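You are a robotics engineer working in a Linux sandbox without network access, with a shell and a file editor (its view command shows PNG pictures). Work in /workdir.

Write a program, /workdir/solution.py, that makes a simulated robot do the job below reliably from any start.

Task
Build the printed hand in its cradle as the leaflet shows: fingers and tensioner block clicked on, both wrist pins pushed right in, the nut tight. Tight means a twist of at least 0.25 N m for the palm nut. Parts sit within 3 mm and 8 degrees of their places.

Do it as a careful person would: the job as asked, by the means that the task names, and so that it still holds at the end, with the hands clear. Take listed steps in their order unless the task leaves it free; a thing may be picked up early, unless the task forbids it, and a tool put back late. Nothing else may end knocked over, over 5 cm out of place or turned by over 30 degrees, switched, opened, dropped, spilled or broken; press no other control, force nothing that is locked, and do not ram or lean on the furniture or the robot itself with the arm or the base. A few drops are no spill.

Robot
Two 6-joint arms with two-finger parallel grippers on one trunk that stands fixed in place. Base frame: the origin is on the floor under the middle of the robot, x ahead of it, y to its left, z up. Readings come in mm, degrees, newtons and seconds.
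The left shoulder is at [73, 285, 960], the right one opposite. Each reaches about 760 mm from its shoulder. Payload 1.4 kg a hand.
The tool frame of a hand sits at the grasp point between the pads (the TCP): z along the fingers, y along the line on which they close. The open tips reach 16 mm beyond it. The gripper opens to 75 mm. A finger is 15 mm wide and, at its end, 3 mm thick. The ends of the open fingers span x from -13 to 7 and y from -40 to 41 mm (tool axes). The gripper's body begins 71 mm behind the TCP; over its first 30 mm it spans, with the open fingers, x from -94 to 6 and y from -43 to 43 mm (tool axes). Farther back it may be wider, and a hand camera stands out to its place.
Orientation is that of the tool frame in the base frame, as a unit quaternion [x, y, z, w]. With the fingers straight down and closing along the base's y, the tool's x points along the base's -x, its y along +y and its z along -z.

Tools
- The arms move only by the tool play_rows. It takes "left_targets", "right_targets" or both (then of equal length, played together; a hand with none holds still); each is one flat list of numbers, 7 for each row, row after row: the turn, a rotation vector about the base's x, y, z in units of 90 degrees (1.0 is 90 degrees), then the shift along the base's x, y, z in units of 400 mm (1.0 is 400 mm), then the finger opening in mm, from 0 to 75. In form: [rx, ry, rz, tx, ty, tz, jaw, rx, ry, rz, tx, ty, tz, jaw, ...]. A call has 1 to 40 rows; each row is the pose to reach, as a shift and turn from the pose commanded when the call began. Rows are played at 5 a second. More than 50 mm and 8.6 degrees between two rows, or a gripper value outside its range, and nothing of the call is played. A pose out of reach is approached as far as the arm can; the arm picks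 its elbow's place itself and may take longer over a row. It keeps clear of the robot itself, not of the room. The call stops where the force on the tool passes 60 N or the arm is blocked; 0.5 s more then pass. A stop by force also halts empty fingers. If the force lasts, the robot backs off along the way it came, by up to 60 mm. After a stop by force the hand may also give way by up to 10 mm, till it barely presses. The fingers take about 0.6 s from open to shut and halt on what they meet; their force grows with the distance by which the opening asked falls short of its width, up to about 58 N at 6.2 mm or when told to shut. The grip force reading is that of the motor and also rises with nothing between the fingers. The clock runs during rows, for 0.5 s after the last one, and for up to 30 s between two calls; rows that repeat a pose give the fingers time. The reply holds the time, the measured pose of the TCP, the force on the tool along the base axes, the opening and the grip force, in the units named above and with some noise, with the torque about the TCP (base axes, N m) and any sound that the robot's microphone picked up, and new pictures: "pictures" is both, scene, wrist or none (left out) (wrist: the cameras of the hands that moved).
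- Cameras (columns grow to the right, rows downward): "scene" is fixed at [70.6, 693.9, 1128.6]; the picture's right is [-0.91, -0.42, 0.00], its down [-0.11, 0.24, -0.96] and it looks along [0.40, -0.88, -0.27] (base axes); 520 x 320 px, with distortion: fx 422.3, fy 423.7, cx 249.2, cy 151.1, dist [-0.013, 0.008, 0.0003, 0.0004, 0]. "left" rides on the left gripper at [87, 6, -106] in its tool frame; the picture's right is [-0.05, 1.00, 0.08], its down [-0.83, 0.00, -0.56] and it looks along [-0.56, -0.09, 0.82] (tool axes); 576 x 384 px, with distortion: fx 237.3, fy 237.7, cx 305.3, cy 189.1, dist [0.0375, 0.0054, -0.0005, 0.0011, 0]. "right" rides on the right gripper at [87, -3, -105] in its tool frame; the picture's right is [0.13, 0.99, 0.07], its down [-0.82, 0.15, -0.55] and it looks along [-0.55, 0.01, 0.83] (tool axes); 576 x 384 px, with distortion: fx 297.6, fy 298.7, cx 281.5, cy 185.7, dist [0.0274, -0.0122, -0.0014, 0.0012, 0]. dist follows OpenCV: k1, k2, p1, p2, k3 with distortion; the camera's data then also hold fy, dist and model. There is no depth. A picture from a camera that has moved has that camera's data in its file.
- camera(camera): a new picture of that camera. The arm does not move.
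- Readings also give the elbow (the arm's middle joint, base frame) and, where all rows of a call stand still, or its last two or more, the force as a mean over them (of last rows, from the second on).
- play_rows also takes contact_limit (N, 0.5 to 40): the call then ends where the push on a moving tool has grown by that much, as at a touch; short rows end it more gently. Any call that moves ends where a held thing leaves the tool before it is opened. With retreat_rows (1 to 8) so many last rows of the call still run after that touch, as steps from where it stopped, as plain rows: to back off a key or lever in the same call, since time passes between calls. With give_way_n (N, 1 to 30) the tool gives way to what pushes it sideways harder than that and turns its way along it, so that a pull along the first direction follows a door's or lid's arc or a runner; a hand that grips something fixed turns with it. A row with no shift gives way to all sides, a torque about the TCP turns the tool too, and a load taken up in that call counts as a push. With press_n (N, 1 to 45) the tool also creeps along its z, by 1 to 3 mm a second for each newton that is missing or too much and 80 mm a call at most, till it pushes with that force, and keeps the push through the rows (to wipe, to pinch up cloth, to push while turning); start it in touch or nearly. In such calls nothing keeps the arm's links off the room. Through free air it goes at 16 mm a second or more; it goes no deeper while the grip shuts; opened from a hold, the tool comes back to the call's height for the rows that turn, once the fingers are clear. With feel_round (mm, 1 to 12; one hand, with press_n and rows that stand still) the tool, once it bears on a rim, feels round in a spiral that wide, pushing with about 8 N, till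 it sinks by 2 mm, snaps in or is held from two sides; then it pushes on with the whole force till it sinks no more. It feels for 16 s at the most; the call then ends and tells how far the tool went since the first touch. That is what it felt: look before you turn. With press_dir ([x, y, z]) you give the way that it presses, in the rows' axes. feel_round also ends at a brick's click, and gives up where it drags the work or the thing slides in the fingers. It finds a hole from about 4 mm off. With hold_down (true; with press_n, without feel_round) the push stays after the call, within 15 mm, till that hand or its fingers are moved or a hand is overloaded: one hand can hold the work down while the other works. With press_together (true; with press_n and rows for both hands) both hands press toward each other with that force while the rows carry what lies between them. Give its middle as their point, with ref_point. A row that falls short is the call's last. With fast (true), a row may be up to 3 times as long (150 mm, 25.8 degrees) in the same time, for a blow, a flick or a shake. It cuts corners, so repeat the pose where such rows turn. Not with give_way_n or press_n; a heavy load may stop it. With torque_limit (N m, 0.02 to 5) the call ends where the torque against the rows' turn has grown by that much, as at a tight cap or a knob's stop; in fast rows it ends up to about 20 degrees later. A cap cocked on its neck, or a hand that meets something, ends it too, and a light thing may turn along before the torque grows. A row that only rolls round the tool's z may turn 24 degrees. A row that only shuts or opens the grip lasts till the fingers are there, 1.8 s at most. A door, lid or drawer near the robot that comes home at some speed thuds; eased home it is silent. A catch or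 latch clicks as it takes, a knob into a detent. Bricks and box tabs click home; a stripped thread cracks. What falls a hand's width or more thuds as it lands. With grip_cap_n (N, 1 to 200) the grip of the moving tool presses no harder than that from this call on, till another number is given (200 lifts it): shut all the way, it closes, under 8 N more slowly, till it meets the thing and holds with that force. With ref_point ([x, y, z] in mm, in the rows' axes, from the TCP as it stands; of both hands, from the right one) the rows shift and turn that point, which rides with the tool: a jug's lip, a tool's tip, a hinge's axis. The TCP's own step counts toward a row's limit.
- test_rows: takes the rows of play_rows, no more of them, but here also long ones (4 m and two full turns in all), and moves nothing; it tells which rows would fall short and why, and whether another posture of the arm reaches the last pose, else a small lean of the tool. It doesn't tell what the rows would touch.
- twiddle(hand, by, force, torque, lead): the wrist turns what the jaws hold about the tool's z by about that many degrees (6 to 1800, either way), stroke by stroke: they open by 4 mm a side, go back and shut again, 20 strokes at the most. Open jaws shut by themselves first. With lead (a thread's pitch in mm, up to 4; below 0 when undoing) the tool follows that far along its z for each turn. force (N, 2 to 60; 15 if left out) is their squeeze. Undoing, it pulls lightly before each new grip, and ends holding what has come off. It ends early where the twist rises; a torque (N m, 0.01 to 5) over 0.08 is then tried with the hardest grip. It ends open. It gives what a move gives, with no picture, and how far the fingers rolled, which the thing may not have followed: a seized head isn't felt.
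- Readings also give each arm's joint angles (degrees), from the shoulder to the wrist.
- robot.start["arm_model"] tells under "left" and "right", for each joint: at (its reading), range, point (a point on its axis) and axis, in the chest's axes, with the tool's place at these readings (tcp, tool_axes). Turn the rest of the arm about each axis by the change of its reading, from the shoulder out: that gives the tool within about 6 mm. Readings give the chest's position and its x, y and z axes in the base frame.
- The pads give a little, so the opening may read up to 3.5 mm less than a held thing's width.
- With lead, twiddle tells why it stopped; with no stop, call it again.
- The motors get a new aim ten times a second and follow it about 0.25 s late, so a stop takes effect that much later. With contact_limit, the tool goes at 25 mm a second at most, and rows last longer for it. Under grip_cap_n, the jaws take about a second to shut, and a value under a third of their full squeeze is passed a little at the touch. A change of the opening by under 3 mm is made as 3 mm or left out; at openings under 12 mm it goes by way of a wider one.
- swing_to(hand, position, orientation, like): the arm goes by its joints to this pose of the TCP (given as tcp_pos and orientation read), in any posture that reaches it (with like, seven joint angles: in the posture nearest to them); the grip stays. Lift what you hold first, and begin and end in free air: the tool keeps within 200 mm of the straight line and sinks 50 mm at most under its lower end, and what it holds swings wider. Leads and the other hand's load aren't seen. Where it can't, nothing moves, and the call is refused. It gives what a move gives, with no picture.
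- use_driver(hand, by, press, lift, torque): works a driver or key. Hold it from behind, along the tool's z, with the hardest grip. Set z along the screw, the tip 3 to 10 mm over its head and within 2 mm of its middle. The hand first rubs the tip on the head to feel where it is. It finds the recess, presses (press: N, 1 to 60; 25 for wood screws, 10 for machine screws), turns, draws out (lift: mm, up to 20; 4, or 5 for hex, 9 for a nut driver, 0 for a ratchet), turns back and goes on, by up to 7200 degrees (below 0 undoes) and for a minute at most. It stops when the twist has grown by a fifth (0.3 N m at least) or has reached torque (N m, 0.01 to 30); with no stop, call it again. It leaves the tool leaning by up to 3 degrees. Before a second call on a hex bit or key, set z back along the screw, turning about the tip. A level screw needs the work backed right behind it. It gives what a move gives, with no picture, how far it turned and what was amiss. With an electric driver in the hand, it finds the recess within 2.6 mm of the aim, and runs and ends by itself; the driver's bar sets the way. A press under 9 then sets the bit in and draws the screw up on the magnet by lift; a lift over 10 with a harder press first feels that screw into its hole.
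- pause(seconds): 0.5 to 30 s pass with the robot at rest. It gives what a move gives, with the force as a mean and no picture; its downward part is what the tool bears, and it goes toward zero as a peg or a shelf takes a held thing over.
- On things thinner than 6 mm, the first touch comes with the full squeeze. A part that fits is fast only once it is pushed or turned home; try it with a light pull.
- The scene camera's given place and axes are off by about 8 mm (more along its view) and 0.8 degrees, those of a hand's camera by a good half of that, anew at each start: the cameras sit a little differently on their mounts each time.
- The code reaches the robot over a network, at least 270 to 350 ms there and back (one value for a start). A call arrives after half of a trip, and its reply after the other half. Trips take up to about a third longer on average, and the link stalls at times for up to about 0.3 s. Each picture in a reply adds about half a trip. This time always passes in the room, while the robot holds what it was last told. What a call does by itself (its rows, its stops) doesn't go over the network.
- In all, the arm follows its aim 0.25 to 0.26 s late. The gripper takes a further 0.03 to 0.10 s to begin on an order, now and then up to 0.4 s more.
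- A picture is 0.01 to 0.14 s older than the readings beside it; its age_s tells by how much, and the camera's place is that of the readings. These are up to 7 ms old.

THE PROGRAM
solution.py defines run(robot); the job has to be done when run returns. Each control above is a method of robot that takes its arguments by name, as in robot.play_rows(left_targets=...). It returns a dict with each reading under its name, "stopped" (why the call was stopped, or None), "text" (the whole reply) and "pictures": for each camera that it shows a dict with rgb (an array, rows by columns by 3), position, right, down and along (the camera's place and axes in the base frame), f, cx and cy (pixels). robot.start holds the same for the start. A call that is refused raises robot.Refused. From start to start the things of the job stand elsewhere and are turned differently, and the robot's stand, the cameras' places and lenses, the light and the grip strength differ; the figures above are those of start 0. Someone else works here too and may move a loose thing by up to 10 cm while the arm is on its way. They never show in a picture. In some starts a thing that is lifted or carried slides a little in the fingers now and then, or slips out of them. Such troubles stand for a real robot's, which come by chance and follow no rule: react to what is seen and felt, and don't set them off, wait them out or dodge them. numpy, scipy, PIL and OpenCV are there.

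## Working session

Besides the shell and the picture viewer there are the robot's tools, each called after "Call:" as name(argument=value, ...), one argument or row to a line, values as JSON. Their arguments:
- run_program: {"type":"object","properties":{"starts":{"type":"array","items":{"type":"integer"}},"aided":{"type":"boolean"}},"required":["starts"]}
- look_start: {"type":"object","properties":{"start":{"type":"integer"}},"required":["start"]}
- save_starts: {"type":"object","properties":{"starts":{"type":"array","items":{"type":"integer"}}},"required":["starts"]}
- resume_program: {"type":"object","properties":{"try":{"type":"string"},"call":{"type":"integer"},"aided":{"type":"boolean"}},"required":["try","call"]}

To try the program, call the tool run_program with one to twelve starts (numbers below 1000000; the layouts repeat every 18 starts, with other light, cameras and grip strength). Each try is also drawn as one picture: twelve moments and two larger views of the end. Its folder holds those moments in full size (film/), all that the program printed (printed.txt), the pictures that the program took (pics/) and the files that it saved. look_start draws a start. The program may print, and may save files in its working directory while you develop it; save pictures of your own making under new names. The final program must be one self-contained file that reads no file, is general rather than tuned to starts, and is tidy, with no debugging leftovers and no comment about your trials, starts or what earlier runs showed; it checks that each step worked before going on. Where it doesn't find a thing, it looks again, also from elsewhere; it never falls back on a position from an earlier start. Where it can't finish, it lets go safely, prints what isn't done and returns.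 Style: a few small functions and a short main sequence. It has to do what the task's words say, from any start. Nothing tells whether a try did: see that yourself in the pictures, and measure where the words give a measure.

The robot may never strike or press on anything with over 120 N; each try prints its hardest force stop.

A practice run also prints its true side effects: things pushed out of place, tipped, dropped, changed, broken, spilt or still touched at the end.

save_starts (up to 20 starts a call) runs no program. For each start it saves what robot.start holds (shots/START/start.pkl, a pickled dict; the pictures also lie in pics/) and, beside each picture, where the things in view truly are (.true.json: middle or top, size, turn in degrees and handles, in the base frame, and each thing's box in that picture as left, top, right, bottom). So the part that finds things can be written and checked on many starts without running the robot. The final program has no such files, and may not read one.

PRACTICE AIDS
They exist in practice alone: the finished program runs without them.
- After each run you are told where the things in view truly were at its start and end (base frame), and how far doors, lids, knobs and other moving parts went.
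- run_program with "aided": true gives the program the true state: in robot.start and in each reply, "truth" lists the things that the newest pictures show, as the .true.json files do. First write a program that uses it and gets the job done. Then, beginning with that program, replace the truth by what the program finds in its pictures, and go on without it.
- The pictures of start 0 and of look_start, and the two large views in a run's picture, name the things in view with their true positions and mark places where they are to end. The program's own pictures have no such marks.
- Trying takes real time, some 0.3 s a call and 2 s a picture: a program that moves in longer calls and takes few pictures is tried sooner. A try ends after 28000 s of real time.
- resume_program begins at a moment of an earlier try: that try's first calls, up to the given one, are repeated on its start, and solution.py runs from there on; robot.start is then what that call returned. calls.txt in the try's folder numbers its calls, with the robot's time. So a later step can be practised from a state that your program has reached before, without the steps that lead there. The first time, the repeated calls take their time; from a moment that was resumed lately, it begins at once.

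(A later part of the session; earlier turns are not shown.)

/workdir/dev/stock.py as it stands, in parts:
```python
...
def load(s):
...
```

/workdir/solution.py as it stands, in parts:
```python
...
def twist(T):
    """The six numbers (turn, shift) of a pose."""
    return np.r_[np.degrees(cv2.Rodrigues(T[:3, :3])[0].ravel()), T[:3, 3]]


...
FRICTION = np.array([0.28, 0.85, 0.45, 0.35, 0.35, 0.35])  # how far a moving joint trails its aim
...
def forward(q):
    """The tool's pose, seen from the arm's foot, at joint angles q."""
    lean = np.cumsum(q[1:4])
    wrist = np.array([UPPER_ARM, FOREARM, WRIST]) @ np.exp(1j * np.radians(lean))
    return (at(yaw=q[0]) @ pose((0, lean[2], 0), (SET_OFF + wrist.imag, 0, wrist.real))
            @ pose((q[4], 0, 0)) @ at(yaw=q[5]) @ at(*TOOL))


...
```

View /workdir/v/a.png

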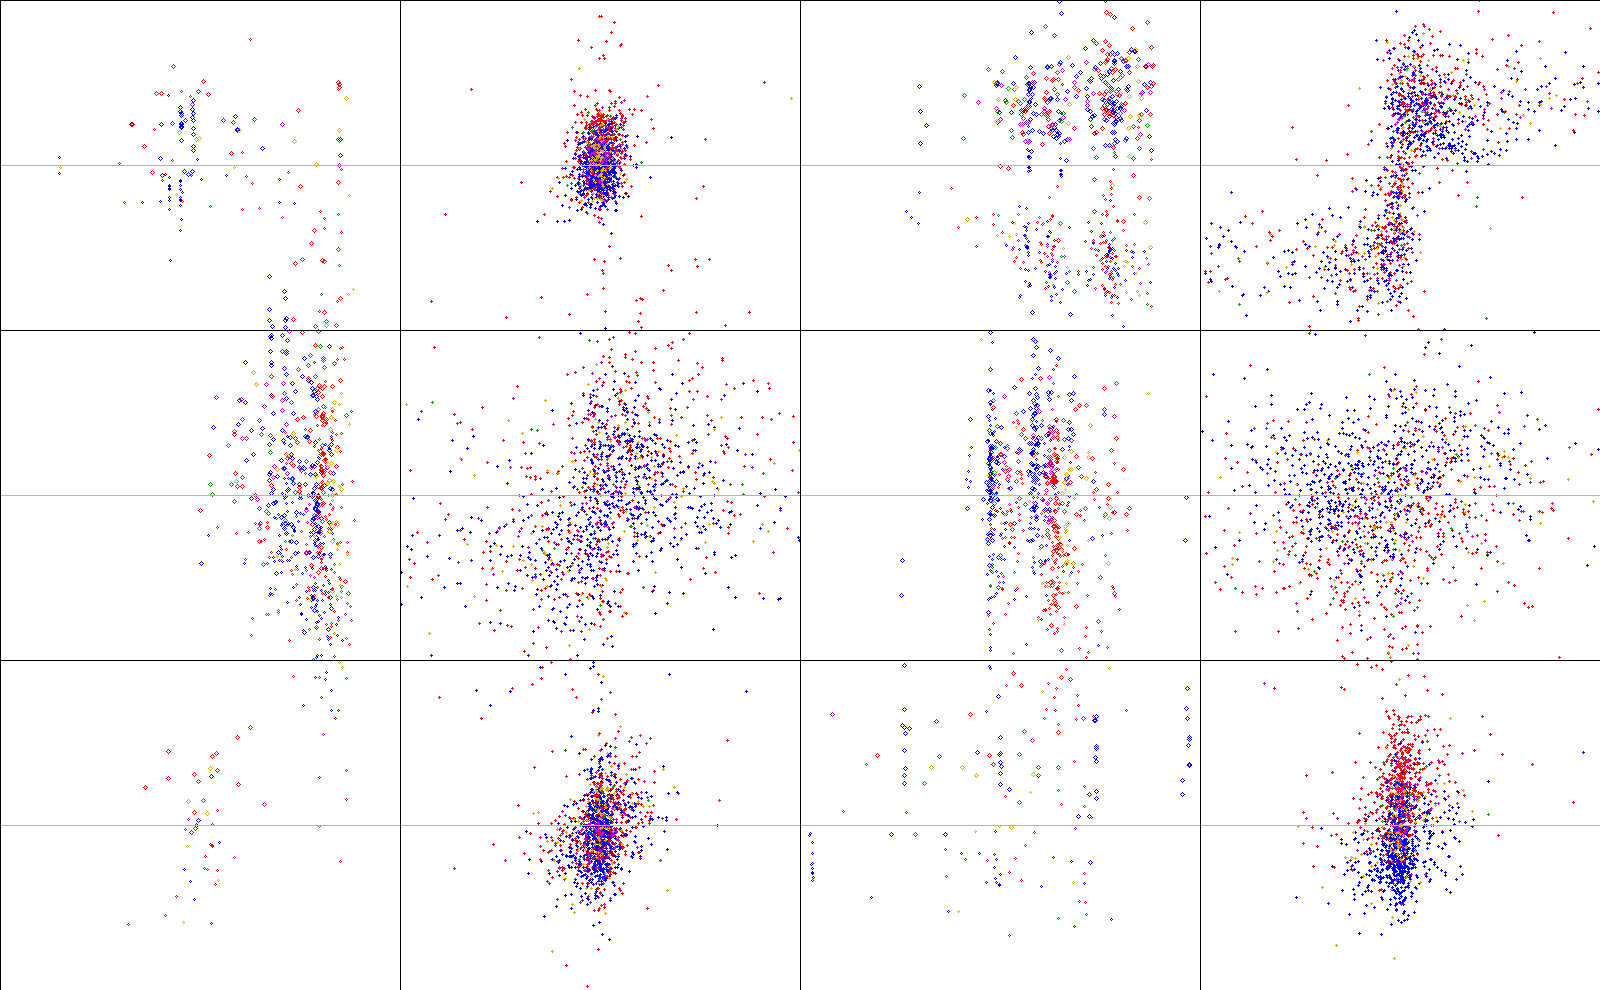

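```bash
cd /workdir && export OMP_NUM_THREADS=1 OPENBLAS_NUM_THREADS=1 && cat > /tmp/fj.py <<'EOF'
import pickle,glob
exec(open('solution.py').read()); np.set_printoptions(suppress=True,precision=2,linewidth=170)
rows=[]; still=[]
for fn in sorted(glob.glob('data/j_*.p')):
    for s,L in pickle.load(open(fn,'rb')).items():
        if len(L)<100: continue
        E=np.array([b[1][-1]-b[2] for b in L]); free=abs(E).max(1)<1.7; m=np.median(E[free],0)
        for i in range(2,len(L)):
            a,b=L[i-1],L[i]
            if not free[i-1:i+1].all(): continue
            A=np.vstack([a[1][-1],b[1]]); d=b[2]-a[2]
            if abs(A[-1]-A[0]).max()<1e-6:
                if a[4]>20 and b[4]>20: still.append(d)
            elif abs(d).max()<6: rows.append((E[i]-m,E[i-1]-m,A[-1]-A[0],A[-1]-A[-2],b[2],d))
print('still',len(still),np.std(still,0),np.mean(still,0))
e,e0,da,last,q,d=map(np.array,zip(*rows)); print(len(e)); R=[]
for j in range(6):
    u=e0[:,j]+da[:,j]; f=FRICTION[j]
    X=np.c_[np.ones(len(e)),np.tanh(u/f),np.tanh(u/f/3),np.tanh(da[:,j]/.3),e0[:,j],last,np.tanh(last/.5)]
    out=[]
    for k in (2,5,17):
        c=np.linalg.lstsq(X[:,:k],e[:,j],rcond=None)[0]; r=e[:,j]-X[:,:k]@c; out.append(r.std())
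    R.append(r); print(j,e[:,j].std().round(2),np.round(out,2),c)
    ws=np.arange(.2,60,.01); p=abs(np.exp(1j*np.outer(ws,q[:,j]))@r)/len(r)*2; print('   ripple',360*ws[p.argmax()]/2/np.pi,p.max().round(3))
R=np.array(R).T; print(np.corrcoef(R.T))
C=np.array([twist(inv(forward(a))@forward(a+r)) for a,r in zip(q,R)]); print(C.std(0)); print(np.corrcoef(C.T))
print([np.corrcoef(R[1:,j],R[:-1,j])[0,1].round(2) for j in range(6)])
EOF
python3 /tmp/fj.py
```

```text
still 104 [0.06 0.17 0.3  0.33 0.14 0.16] [-0.    0.03 -0.01 -0.04  0.    0.01]
1344
0 0.13 [0.08 0.07 0.07] [-0.   -0.04  0.95 -0.15 -0.26 -0.15  0.    0.01  0.   -0.    0.02 -0.06 -0.   -0.02 -0.01  0.   -0.01]
   ripple 300.80284244368244 0.019
1 0.83 [0.28 0.27 0.26] [-0.21  0.65  0.45  0.16  0.07 -0.43  0.09  0.12  0.16  0.16  0.    0.21 -0.2  -0.07 -0.09 -0.09 -0.02]
   ripple 81.36000690857696 0.043
2 0.5 [0.36 0.34 0.33] [-0.02  0.07  0.36  0.15  0.21 -0.25  0.01 -0.05 -0.01 -0.17  0.21  0.17 -0.07 -0.08 -0.03  0.17 -0.17]
   ripple 76.20338675239955 0.053
3 0.39 [0.33 0.33 0.31] [ 0.03 -0.16  0.59  0.08  0.07  0.17  0.01  0.07 -0.08  0.06  0.05 -0.14  0.06  0.05  0.04 -0.07 -0.03]
   ripple 34.95042550298023 0.063
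4 0.23 [0.14 0.12 0.12] [-0.   -0.    0.57  0.05  0.21  0.16  0.01  0.01  0.02 -0.13  0.08 -0.13 -0.01 -0.02 -0.02 -0.01 -0.05]
   ripple 188.503114598041 0.032
5 0.2 [0.11 0.11 0.11] [ 0.    0.14  0.49 -0.   -0.07 -0.07 -0.01  0.   -0.01 -0.01 -0.1   0.06  0.02 -0.01  0.   -0.01 -0.1 ]
   ripple 446.33412240691166 0.027
[[ 1.    0.04  0.05 -0.04  0.41  0.27]
 [ 0.04  1.   -0.33  0.28 -0.02 -0.01]
 [ 0.05 -0.33  1.   -0.71  0.07 -0.01]
 [-0.04  0.28 -0.71  1.   -0.01 -0.01]
 [ 0.41 -0.02  0.07 -0.01  1.    0.24]
 [ 0.27 -0.01 -0.01 -0.01  0.24  1.  ]]
[0.19 0.31 0.12 1.62 0.82 1.73]
[[ 1.   -0.16 -0.24 -0.13 -0.67 -0.04]
 [-0.16  1.    0.04  0.87  0.21  0.59]
 [-0.24  0.04  1.    0.05  0.13 -0.05]
 [-0.13  0.87  0.05  1.    0.23  0.67]
 [-0.67  0.21  0.13  0.23  1.    0.11]
 [-0.04  0.59 -0.05  0.67  0.11  1.  ]]
[np.float64(-0.13), np.float64(0.07), np.float64(0.03), np.float64(-0.05), np.float64(-0.0), np.float64(-0.03)]
```

```bash
cd /workdir && wc -l src/*.py dev/*.py
```

```text
   187 src/10_geometry.py
   113 src/20_shapes.py
   101 src/30_picture.py
   197 src/40_arm.py
   318 src/50_world.py
   202 src/60_plan.py
   291 src/70_task.py
    50 dev/base0.py
    14 dev/calls.py
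    12 dev/crops.py
     8 dev/ed.py
    22 dev/fitgrip.py
    17 dev/fitkin.py
    17 dev/fitkin2.py
    60 dev/fitmodel.py
    61 dev/fitparts.py
    18 dev/fk.py
    62 dev/harness.py
    22 dev/hybrid.py
    24 dev/joints.py
    29 dev/ortho.py
    24 dev/pics.py
    14 dev/plot.py
    86 dev/pm.py
    41 dev/replay.py
    61 dev/sfm.py
    18 dev/sheet.py
    24 dev/stock.py
    37 dev/t_detect.py
    18 dev/t_plan.py
    12 dev/x_body.py
    18 dev/x_click.py
    28 dev/x_dither.py
    16 dev/x_fric.py
    19 dev/x_leaf.py
    17 dev/x_pin.py
    19 dev/x_survey.py
  2277 total
```

```bash
cd /workdir && cat src/70_task.py
```

```text
# ---------------------------------------------------------------- the job

SURVEY = [(bearing, 390, 935, -90, 0) for bearing in (70, 45, 20, -5, -30)] + [
    (-45, 360, 960, 0, 15), (-20, 280, 960, 0, 0), (10, 380, 960, 0, 20), (60, 300, 960, 0, 2)]


class Builder:
    def __init__(self, robot):
        self.robot, self.cradle = robot, Thing('cradle', 'grey', cradle_solids(), 2.5)
        self.parts = kit(self.cradle)
        self.world = World([self.cradle, *self.parts])
        self.arms = [Arm(robot, side, self.world.estimate) for side in ('left', 'right')]
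        for arm in self.arms:
            arm.find_camera(robot.start['pictures'][arm.side])

    def make_way(self, arm):
        self.arms[arm is self.arms[0]].park()

    def survey(self, arm):
        """Pictures of an arm's side of the table."""
        self.make_way(arm)
        views, sign = [], np.sign(arm.foot.base[1, 3])
        for bearing, distance, height, roll, lean in SURVEY:
            T = at(yaw=sign * bearing) @ pose((0, 180 - lean, 0), (distance, 0, height - 960)) @ at(yaw=-sign * roll)
            arm.travel(arm.real(inverse(T)))
            views.append(arm.photograph())
        return views

    def take_stock(self):
        world = self.world
        views = [view for arm in self.arms for view in self.survey(arm)]
        world.calibrate(views, [part for part in self.parts if part.colour in FINGERS or part.name == 'cuff'])
        if not world.find_fixture(self.cradle, views, at(440, -50, world.level), (150, 450, 36)):
            raise Trouble('the cradle was not found')
        leaflet = Thing('leaflet', 'white', [(prism([(0, 0), (155, 277), (155, 0)], -218, 218, 1) / world.scale, 'own')], 6)
        world.find_fixture(leaflet, views, at(z=world.level - self.cradle.pose()[2, 3]) @ self.cradle.pose() @ at(230),
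                           (64, 120, 12), False)
        world.things.append(leaflet)
        for part in self.parts:
            part.frame = None
        for part in sorted(self.parts, key=lambda part: (part.least_score, 'orange' in part.name, 'tip' not in part.name)):
            world.find(part, views, self.cradle.pose() @ at(85), (315, 660), part.rests[:1])

    def seat(self, part):
        """Where a part belongs, turned the way that is nearest to how it is now."""
        return min((part.base.pose() @ self.world.rescaled(place) for place in part.places),
                   key=lambda T: norm((T - part.pose())[:3, :3]))

    def look(self, arm, skip=None):
        """Takes a picture and learns from the things in it that lie where they were."""
        world, view = self.world, arm.photograph()
        for thing in [self.cradle, *self.parts]:
            if thing.frame and thing is not skip:
                sighting = world.track(view, thing, 3, 0.1 if thing.shape.radius > 60 else 0.4, FIRM)
                if sighting and sighting.edges > 0.3:
                    world.accept(sighting)
        world.estimate.solve()
        return view

    def doubt_hand(self):
        """The parts that don't click have some play, so a touch may have moved them."""
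        for part in self.parts:
            if part.mounted and not part.clicks:
                self.world.put(part, self.seat(part), part.base, IN_PLACE)

    def locate(self, part, spot):
        """Looks for a part: first from over the spot where it was, then all over the table."""
        world = self.world
        arms = sorted(self.arms, key=lambda arm: norm(arm.foot.base[:3, 3] - spot))
        for arm in arms:
            if world.find(part, self.survey(arm), self.cradle.pose() @ at(85), (315, 660), part.rests):
                return
        raise Trouble('it was not found')

    def confirm(self, arm, part):
        """Looks at a part from nearby. Tells whether it lies as was thought."""
        world, middle = self.world, self.world.middle(part)
        view = self.look(arm, part)
        sighting = world.track(view, part, 7, 0.2, FIRM)
        if sighting and sighting.edges > 0.38 and sighting.colours > 0.1:
            world.put(part, part.pose(), world.table, ON_TABLE)
            world.accept(sighting)
            world.estimate.solve()
            return True
        if not world.find(part, [view], at(*middle), (130 + part.shape.radius,) * 2, part.rests):
            self.locate(part, middle)
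        return False

    def inspect_hold(self, arm, part):
        """Sees how the part sits in the fingers, and returns the tool's pose in the part's frame."""
        world, view = self.world, self.look(arm, part)
        sighting = world.track(view, part, 6, 0.1, FIRM)
        if arm.opening < 2:
            raise Trouble('it is not in the hand')
        if sighting and sighting.edges > 0.3:
            if not near(sighting.pose, world.seen_from(view, part.pose()), 6, 6):
                world.put(part, part.pose(), Hand(arm), SLIPPED, PAD)
            world.accept(sighting)
            world.estimate.solve()
        return inv(part.frame.local())

    def pick(self, part, grasp):
        """Tells whether the part was still there to be taken."""
        arm = grasp.arm
        self.make_way(arm)
        arm.jaw = 75
        T = tool_pose(grasp, part.pose())
        arm.travel(at(z=10) @ T @ at(*moved(inv(T), self.world.middle(part))[:2] - (8, 0), -55 - 0.4 * part.shape.radius))
        if not self.confirm(arm, part):
            return False
        arm.grip(grasp.width + 12)
        arm.settle(at(z=19) @ tool_pose(grasp, part.pose()), 4)
        if not self.confirm(arm, part):
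            return False
        arm.settle(at(z=17) @ tool_pose(grasp, part.pose()), (2, 2, 5))
        arm.settle(tool_pose(grasp, part.pose()), 1.3)
        held = inv(arm.tool()) @ part.pose() @ grasp.hold
        held = pose(twist(held)[:3] * Y, moved(held, PAD) * (1, 0, 1)) @ at(*-PAD) @ inv(grasp.hold)
        arm.grip(0)
        self.world.put(part, Hand(arm).pose() @ held, Hand(arm), GRIPPED, PAD)
        arm.glide(at(z=50) @ arm.tool())
        self.inspect_hold(arm, part)
        return True

    def set_down(self, part, grasp, T):
        arm = grasp.arm
        arm.travel(at(z=50) @ T @ inv(part.frame.local()))
        hold = self.inspect_hold(arm, part)
        arm.settle(at(z=5) @ T @ hold, 2.5)
        arm.press(T @ hold)
        self.let_go(arm, grasp.width + 12)
        self.world.put(part, T, self.world.table, ON_TABLE)

    def let_go(self, arm, opening):
        arm.grip(opening)
        arm.glide(at(z=50) @ arm.tool())

    def lower(self, arm, part, hold, start):
        """Brings a held part towards its place till it bears lightly on something. Returns how far off it is."""
        way, seat = part.base.pose()[:3, :3] @ unit(part.entry), self.seat(part)
        for depth in np.linspace(start, 0, int(start / 4) + 2)[1:]:
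            arm.press(at(*way * depth) @ seat @ hold, rows=1)
            if (arm.tool() - seat @ hold)[:3, 3] @ way > depth + 4:
                break
        arm.press(at(*way * depth) @ seat @ hold, -4 * way, PAD)
        self.doubt_hand()
        self.inspect_hold(arm, part)
        return (part.pose() - self.seat(part))[:3, 3]

    def insert(self, arm, part):
        start, arm.sounds = norm(part.entry) * self.world.scale + 3, ''
        way, hold = part.base.pose()[:3, :3] @ unit(part.entry), self.inspect_hold(arm, part)
        for _ in range(5):
            arm.settle(at(*way * (start + 2)) @ self.seat(part) @ hold, 2)
            self.doubt_hand()
            hold = self.inspect_hold(arm, part)
            arm.settle(at(*way * start) @ self.seat(part) @ hold, 0.7 + 1.3 * abs(way))
            off = self.lower(arm, part, hold, start)
            hold = inv(part.frame.local())
            if 'snap' in arm.sounds or off @ way < (4.5 if part.clicks else 3.5) and norm(np.cross(off, way)) < 1.5:
                return
            arm.press(at(*way * (start - off @ way)) @ arm.tool())
        raise Trouble('it did not go in')

    def mount(self, part, grasp):
        arm, world = grasp.arm, self.world
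        poses = [part.base.pose() @ world.rescaled(at(*part.entry * 1.3) @ place) @ inv(part.frame.local()) for place in part.places]
        arm.travel(at(z=45) @ min(poses, key=lambda T: arm.strain(T) + abs(arm.joints(T)[5]) / 100))
        self.insert(arm, part)
        arm.press(arm.tool())
        seat = self.seat(part)
        self.let_go(arm, max(arm.jaw, grasp.width + 6))
        world.put(part, seat, part.base, IN_PLACE)
        part.mounted = True
        arm.grip(75)
        self.doubt_hand()
        self.look(arm)
        if part.name == 'nut':
            self.screw(arm, part)
            part.places = [at(2.2, 0, 29.1)]
        elif 'pin' in part.name:
            self.squeeze(arm, part)
        elif part.clicks:
            self.click(arm, part)

    def click(self, arm, part):
        """Presses on a part with shut fingers, harder and harder, till it is heard to snap in."""
        arm.grip(0)
        for _ in range(3):
            if 'snap' in arm.sounds:
                return
            spot = part.base.pose() @ self.world.rescaled(part.places[0] @ (at(z=15) if part.colour == 'white' else at(3, 0, 16.6)))
            T = pressing(arm, spot)
            arm.settle(at(z=8) @ T, (1, 1, 3))
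            for force in range(5, 86, 5):
                arm.press(at(z=1) @ T, -force * Z, FINGERTIP)
                print('     press', force, arm.force, moved(inv(spot) @ arm.tool(), FINGERTIP), arm.sounds)
                if 'snap' in arm.sounds or norm(arm.force) > 50:
                    break
            arm.press(at(z=1) @ T, rows=force // 5 + 2)
            arm.glide(at(z=40) @ T)
        if 'snap' not in arm.sounds:
            raise Trouble('it did not click')

    def squeeze(self, arm, pin):
        """Pinches a wrist pin's head and the palm's lug together."""
        world, cuff = self.world, pin.base
        spot = cuff.pose() @ world.rescaled(at(49.5, pin.places[0][1, 3], 18.5))
        T = min((leaning(spot, lean) for lean in (10, 14, 18, 22, 26)), key=arm.strain)
        arm.grip(24.3 * world.scale + 11)
        arm.travel(at(z=45) @ T)
        self.look(arm)
        T = at(*(cuff.pose() @ world.rescaled(at(49.5, pin.places[0][1, 3], 18.5)) - spot)[:3, 3]) @ T
        arm.settle(at(z=12) @ T, (0.8, 0.8, 3))
        arm.settle(T, 1)
        print('     squeeze at', twist(inv(T) @ arm.tool()))
        self.look(arm)
        for force in (10, 20, 30, 40, 200):
            arm.grip(0, force)
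            arm.grip(0, force)
            print('     squeeze', force, arm.opening / world.scale, arm.sounds)
        self.look(arm)
        self.let_go(arm, arm.opening + 8)

    def screw(self, arm, nut):
        world, width = self.world, 24.8 * self.world.scale
        for stroke in range(22):
            seat = nut.base.pose() @ world.rescaled(at(2.2, 0, 29.1))
            height = (inv(seat) @ nut.pose())[2, 3]
            poses = [T for yaw in range(0, 360, 7)
                     if arm.strain(T := seat @ at(0, 0, height + 17, yaw) @ pose(180 * X)) < np.inf]
            poses.sort(key=lambda T: arm.joints(T)[5])
            poses = max(np.split(np.array(poses), np.flatnonzero(np.diff(arm.joints(np.array(poses))[:, 5]) > 12) + 1), key=len)
            arm.jaw = width + 12
            arm.follow([arm.joints(at(z=16) @ poses[0])])
            arm.settle(at(z=13) @ poses[0], (1.5, 1.5, 4))
            arm.settle(poses[0], 1.2)
            arm.grip(0, 20)
            log = []
            for batch in np.array_split(poses, len(poses) // 8):
                arm.rub(batch, 5)
                log.append('%.2f/%.1f' % (arm.torque[2], (arm.aim - arm.q)[5]))
                if abs(arm.torque[2]) > 0.4:
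                    break
            print('     stroke', stroke, len(poses) * 7, 'h=%.1f' % height, arm.opening, *log, twist(inv(batch[-1]) @ arm.tool()), arm.force)
            done = abs(arm.torque[2]) > 0.4 or stroke == 21
            if done:
                arm.grip(0)
                for torque in (0.5, 0.5, 0.75, 0.75, 1, 1, 1.25, 1.5, 2):
                    before = arm.tool()
                    arm.press(seat @ at(0, 0, height + 17, yaw_of(inv(seat) @ arm.tool())) @ pose(180 * X), -5 * Z, torque=torque)
                    print('     tighten', torque, arm.torque[2], twist(inv(before) @ arm.tool()), arm.sounds)
            arm.press(arm.tool())
            arm.grip(width + 12)
            arm.glide(at(z=16) @ arm.tool())
            self.doubt_hand()
            world.put(nut, seat @ at(z=height), nut.base, (0.3, 0.3, 30, 0.3, 0.3, 3))
            self.look(arm)
            if done:
                break

    def add(self, part):
        for _ in range(6):
            if not part.frame:
                self.locate(part, self.cradle.pose()[:3, 3])
            grasp, relay = plan(self.world, self.arms, part, self.cradle)
            if not grasp:
                raise Trouble('it cannot be reached')
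            if self.pick(part, grasp):
                if relay is None:
                    return self.mount(part, grasp)
                self.set_down(part, grasp, relay)
        raise Trouble('it could not be taken')


def run(robot):
    builder = Builder(robot)
    builder.take_stock()
    for part in builder.parts:
        if part.base is not builder.cradle and not part.base.mounted:
            continue
        if ONLY and not any(word in part.name for word in ONLY):
            continue
        try:
            builder.add(part)
        except Trouble as trouble:
            print('TROUBLE', part.name, trouble)
            if part.frame and isinstance(part.frame.parent, Hand):
                g = builder.dbg
                poses, room = free_poses(builder.world, part, builder.cradle, part.rests[0])
                builder.set_down(part, g, poses[(g.arm.strain(poses @ g.hold) - np.minimum(room, 40) + 99 * (poses[:, 0, 3] < 300)).argmin()])
```

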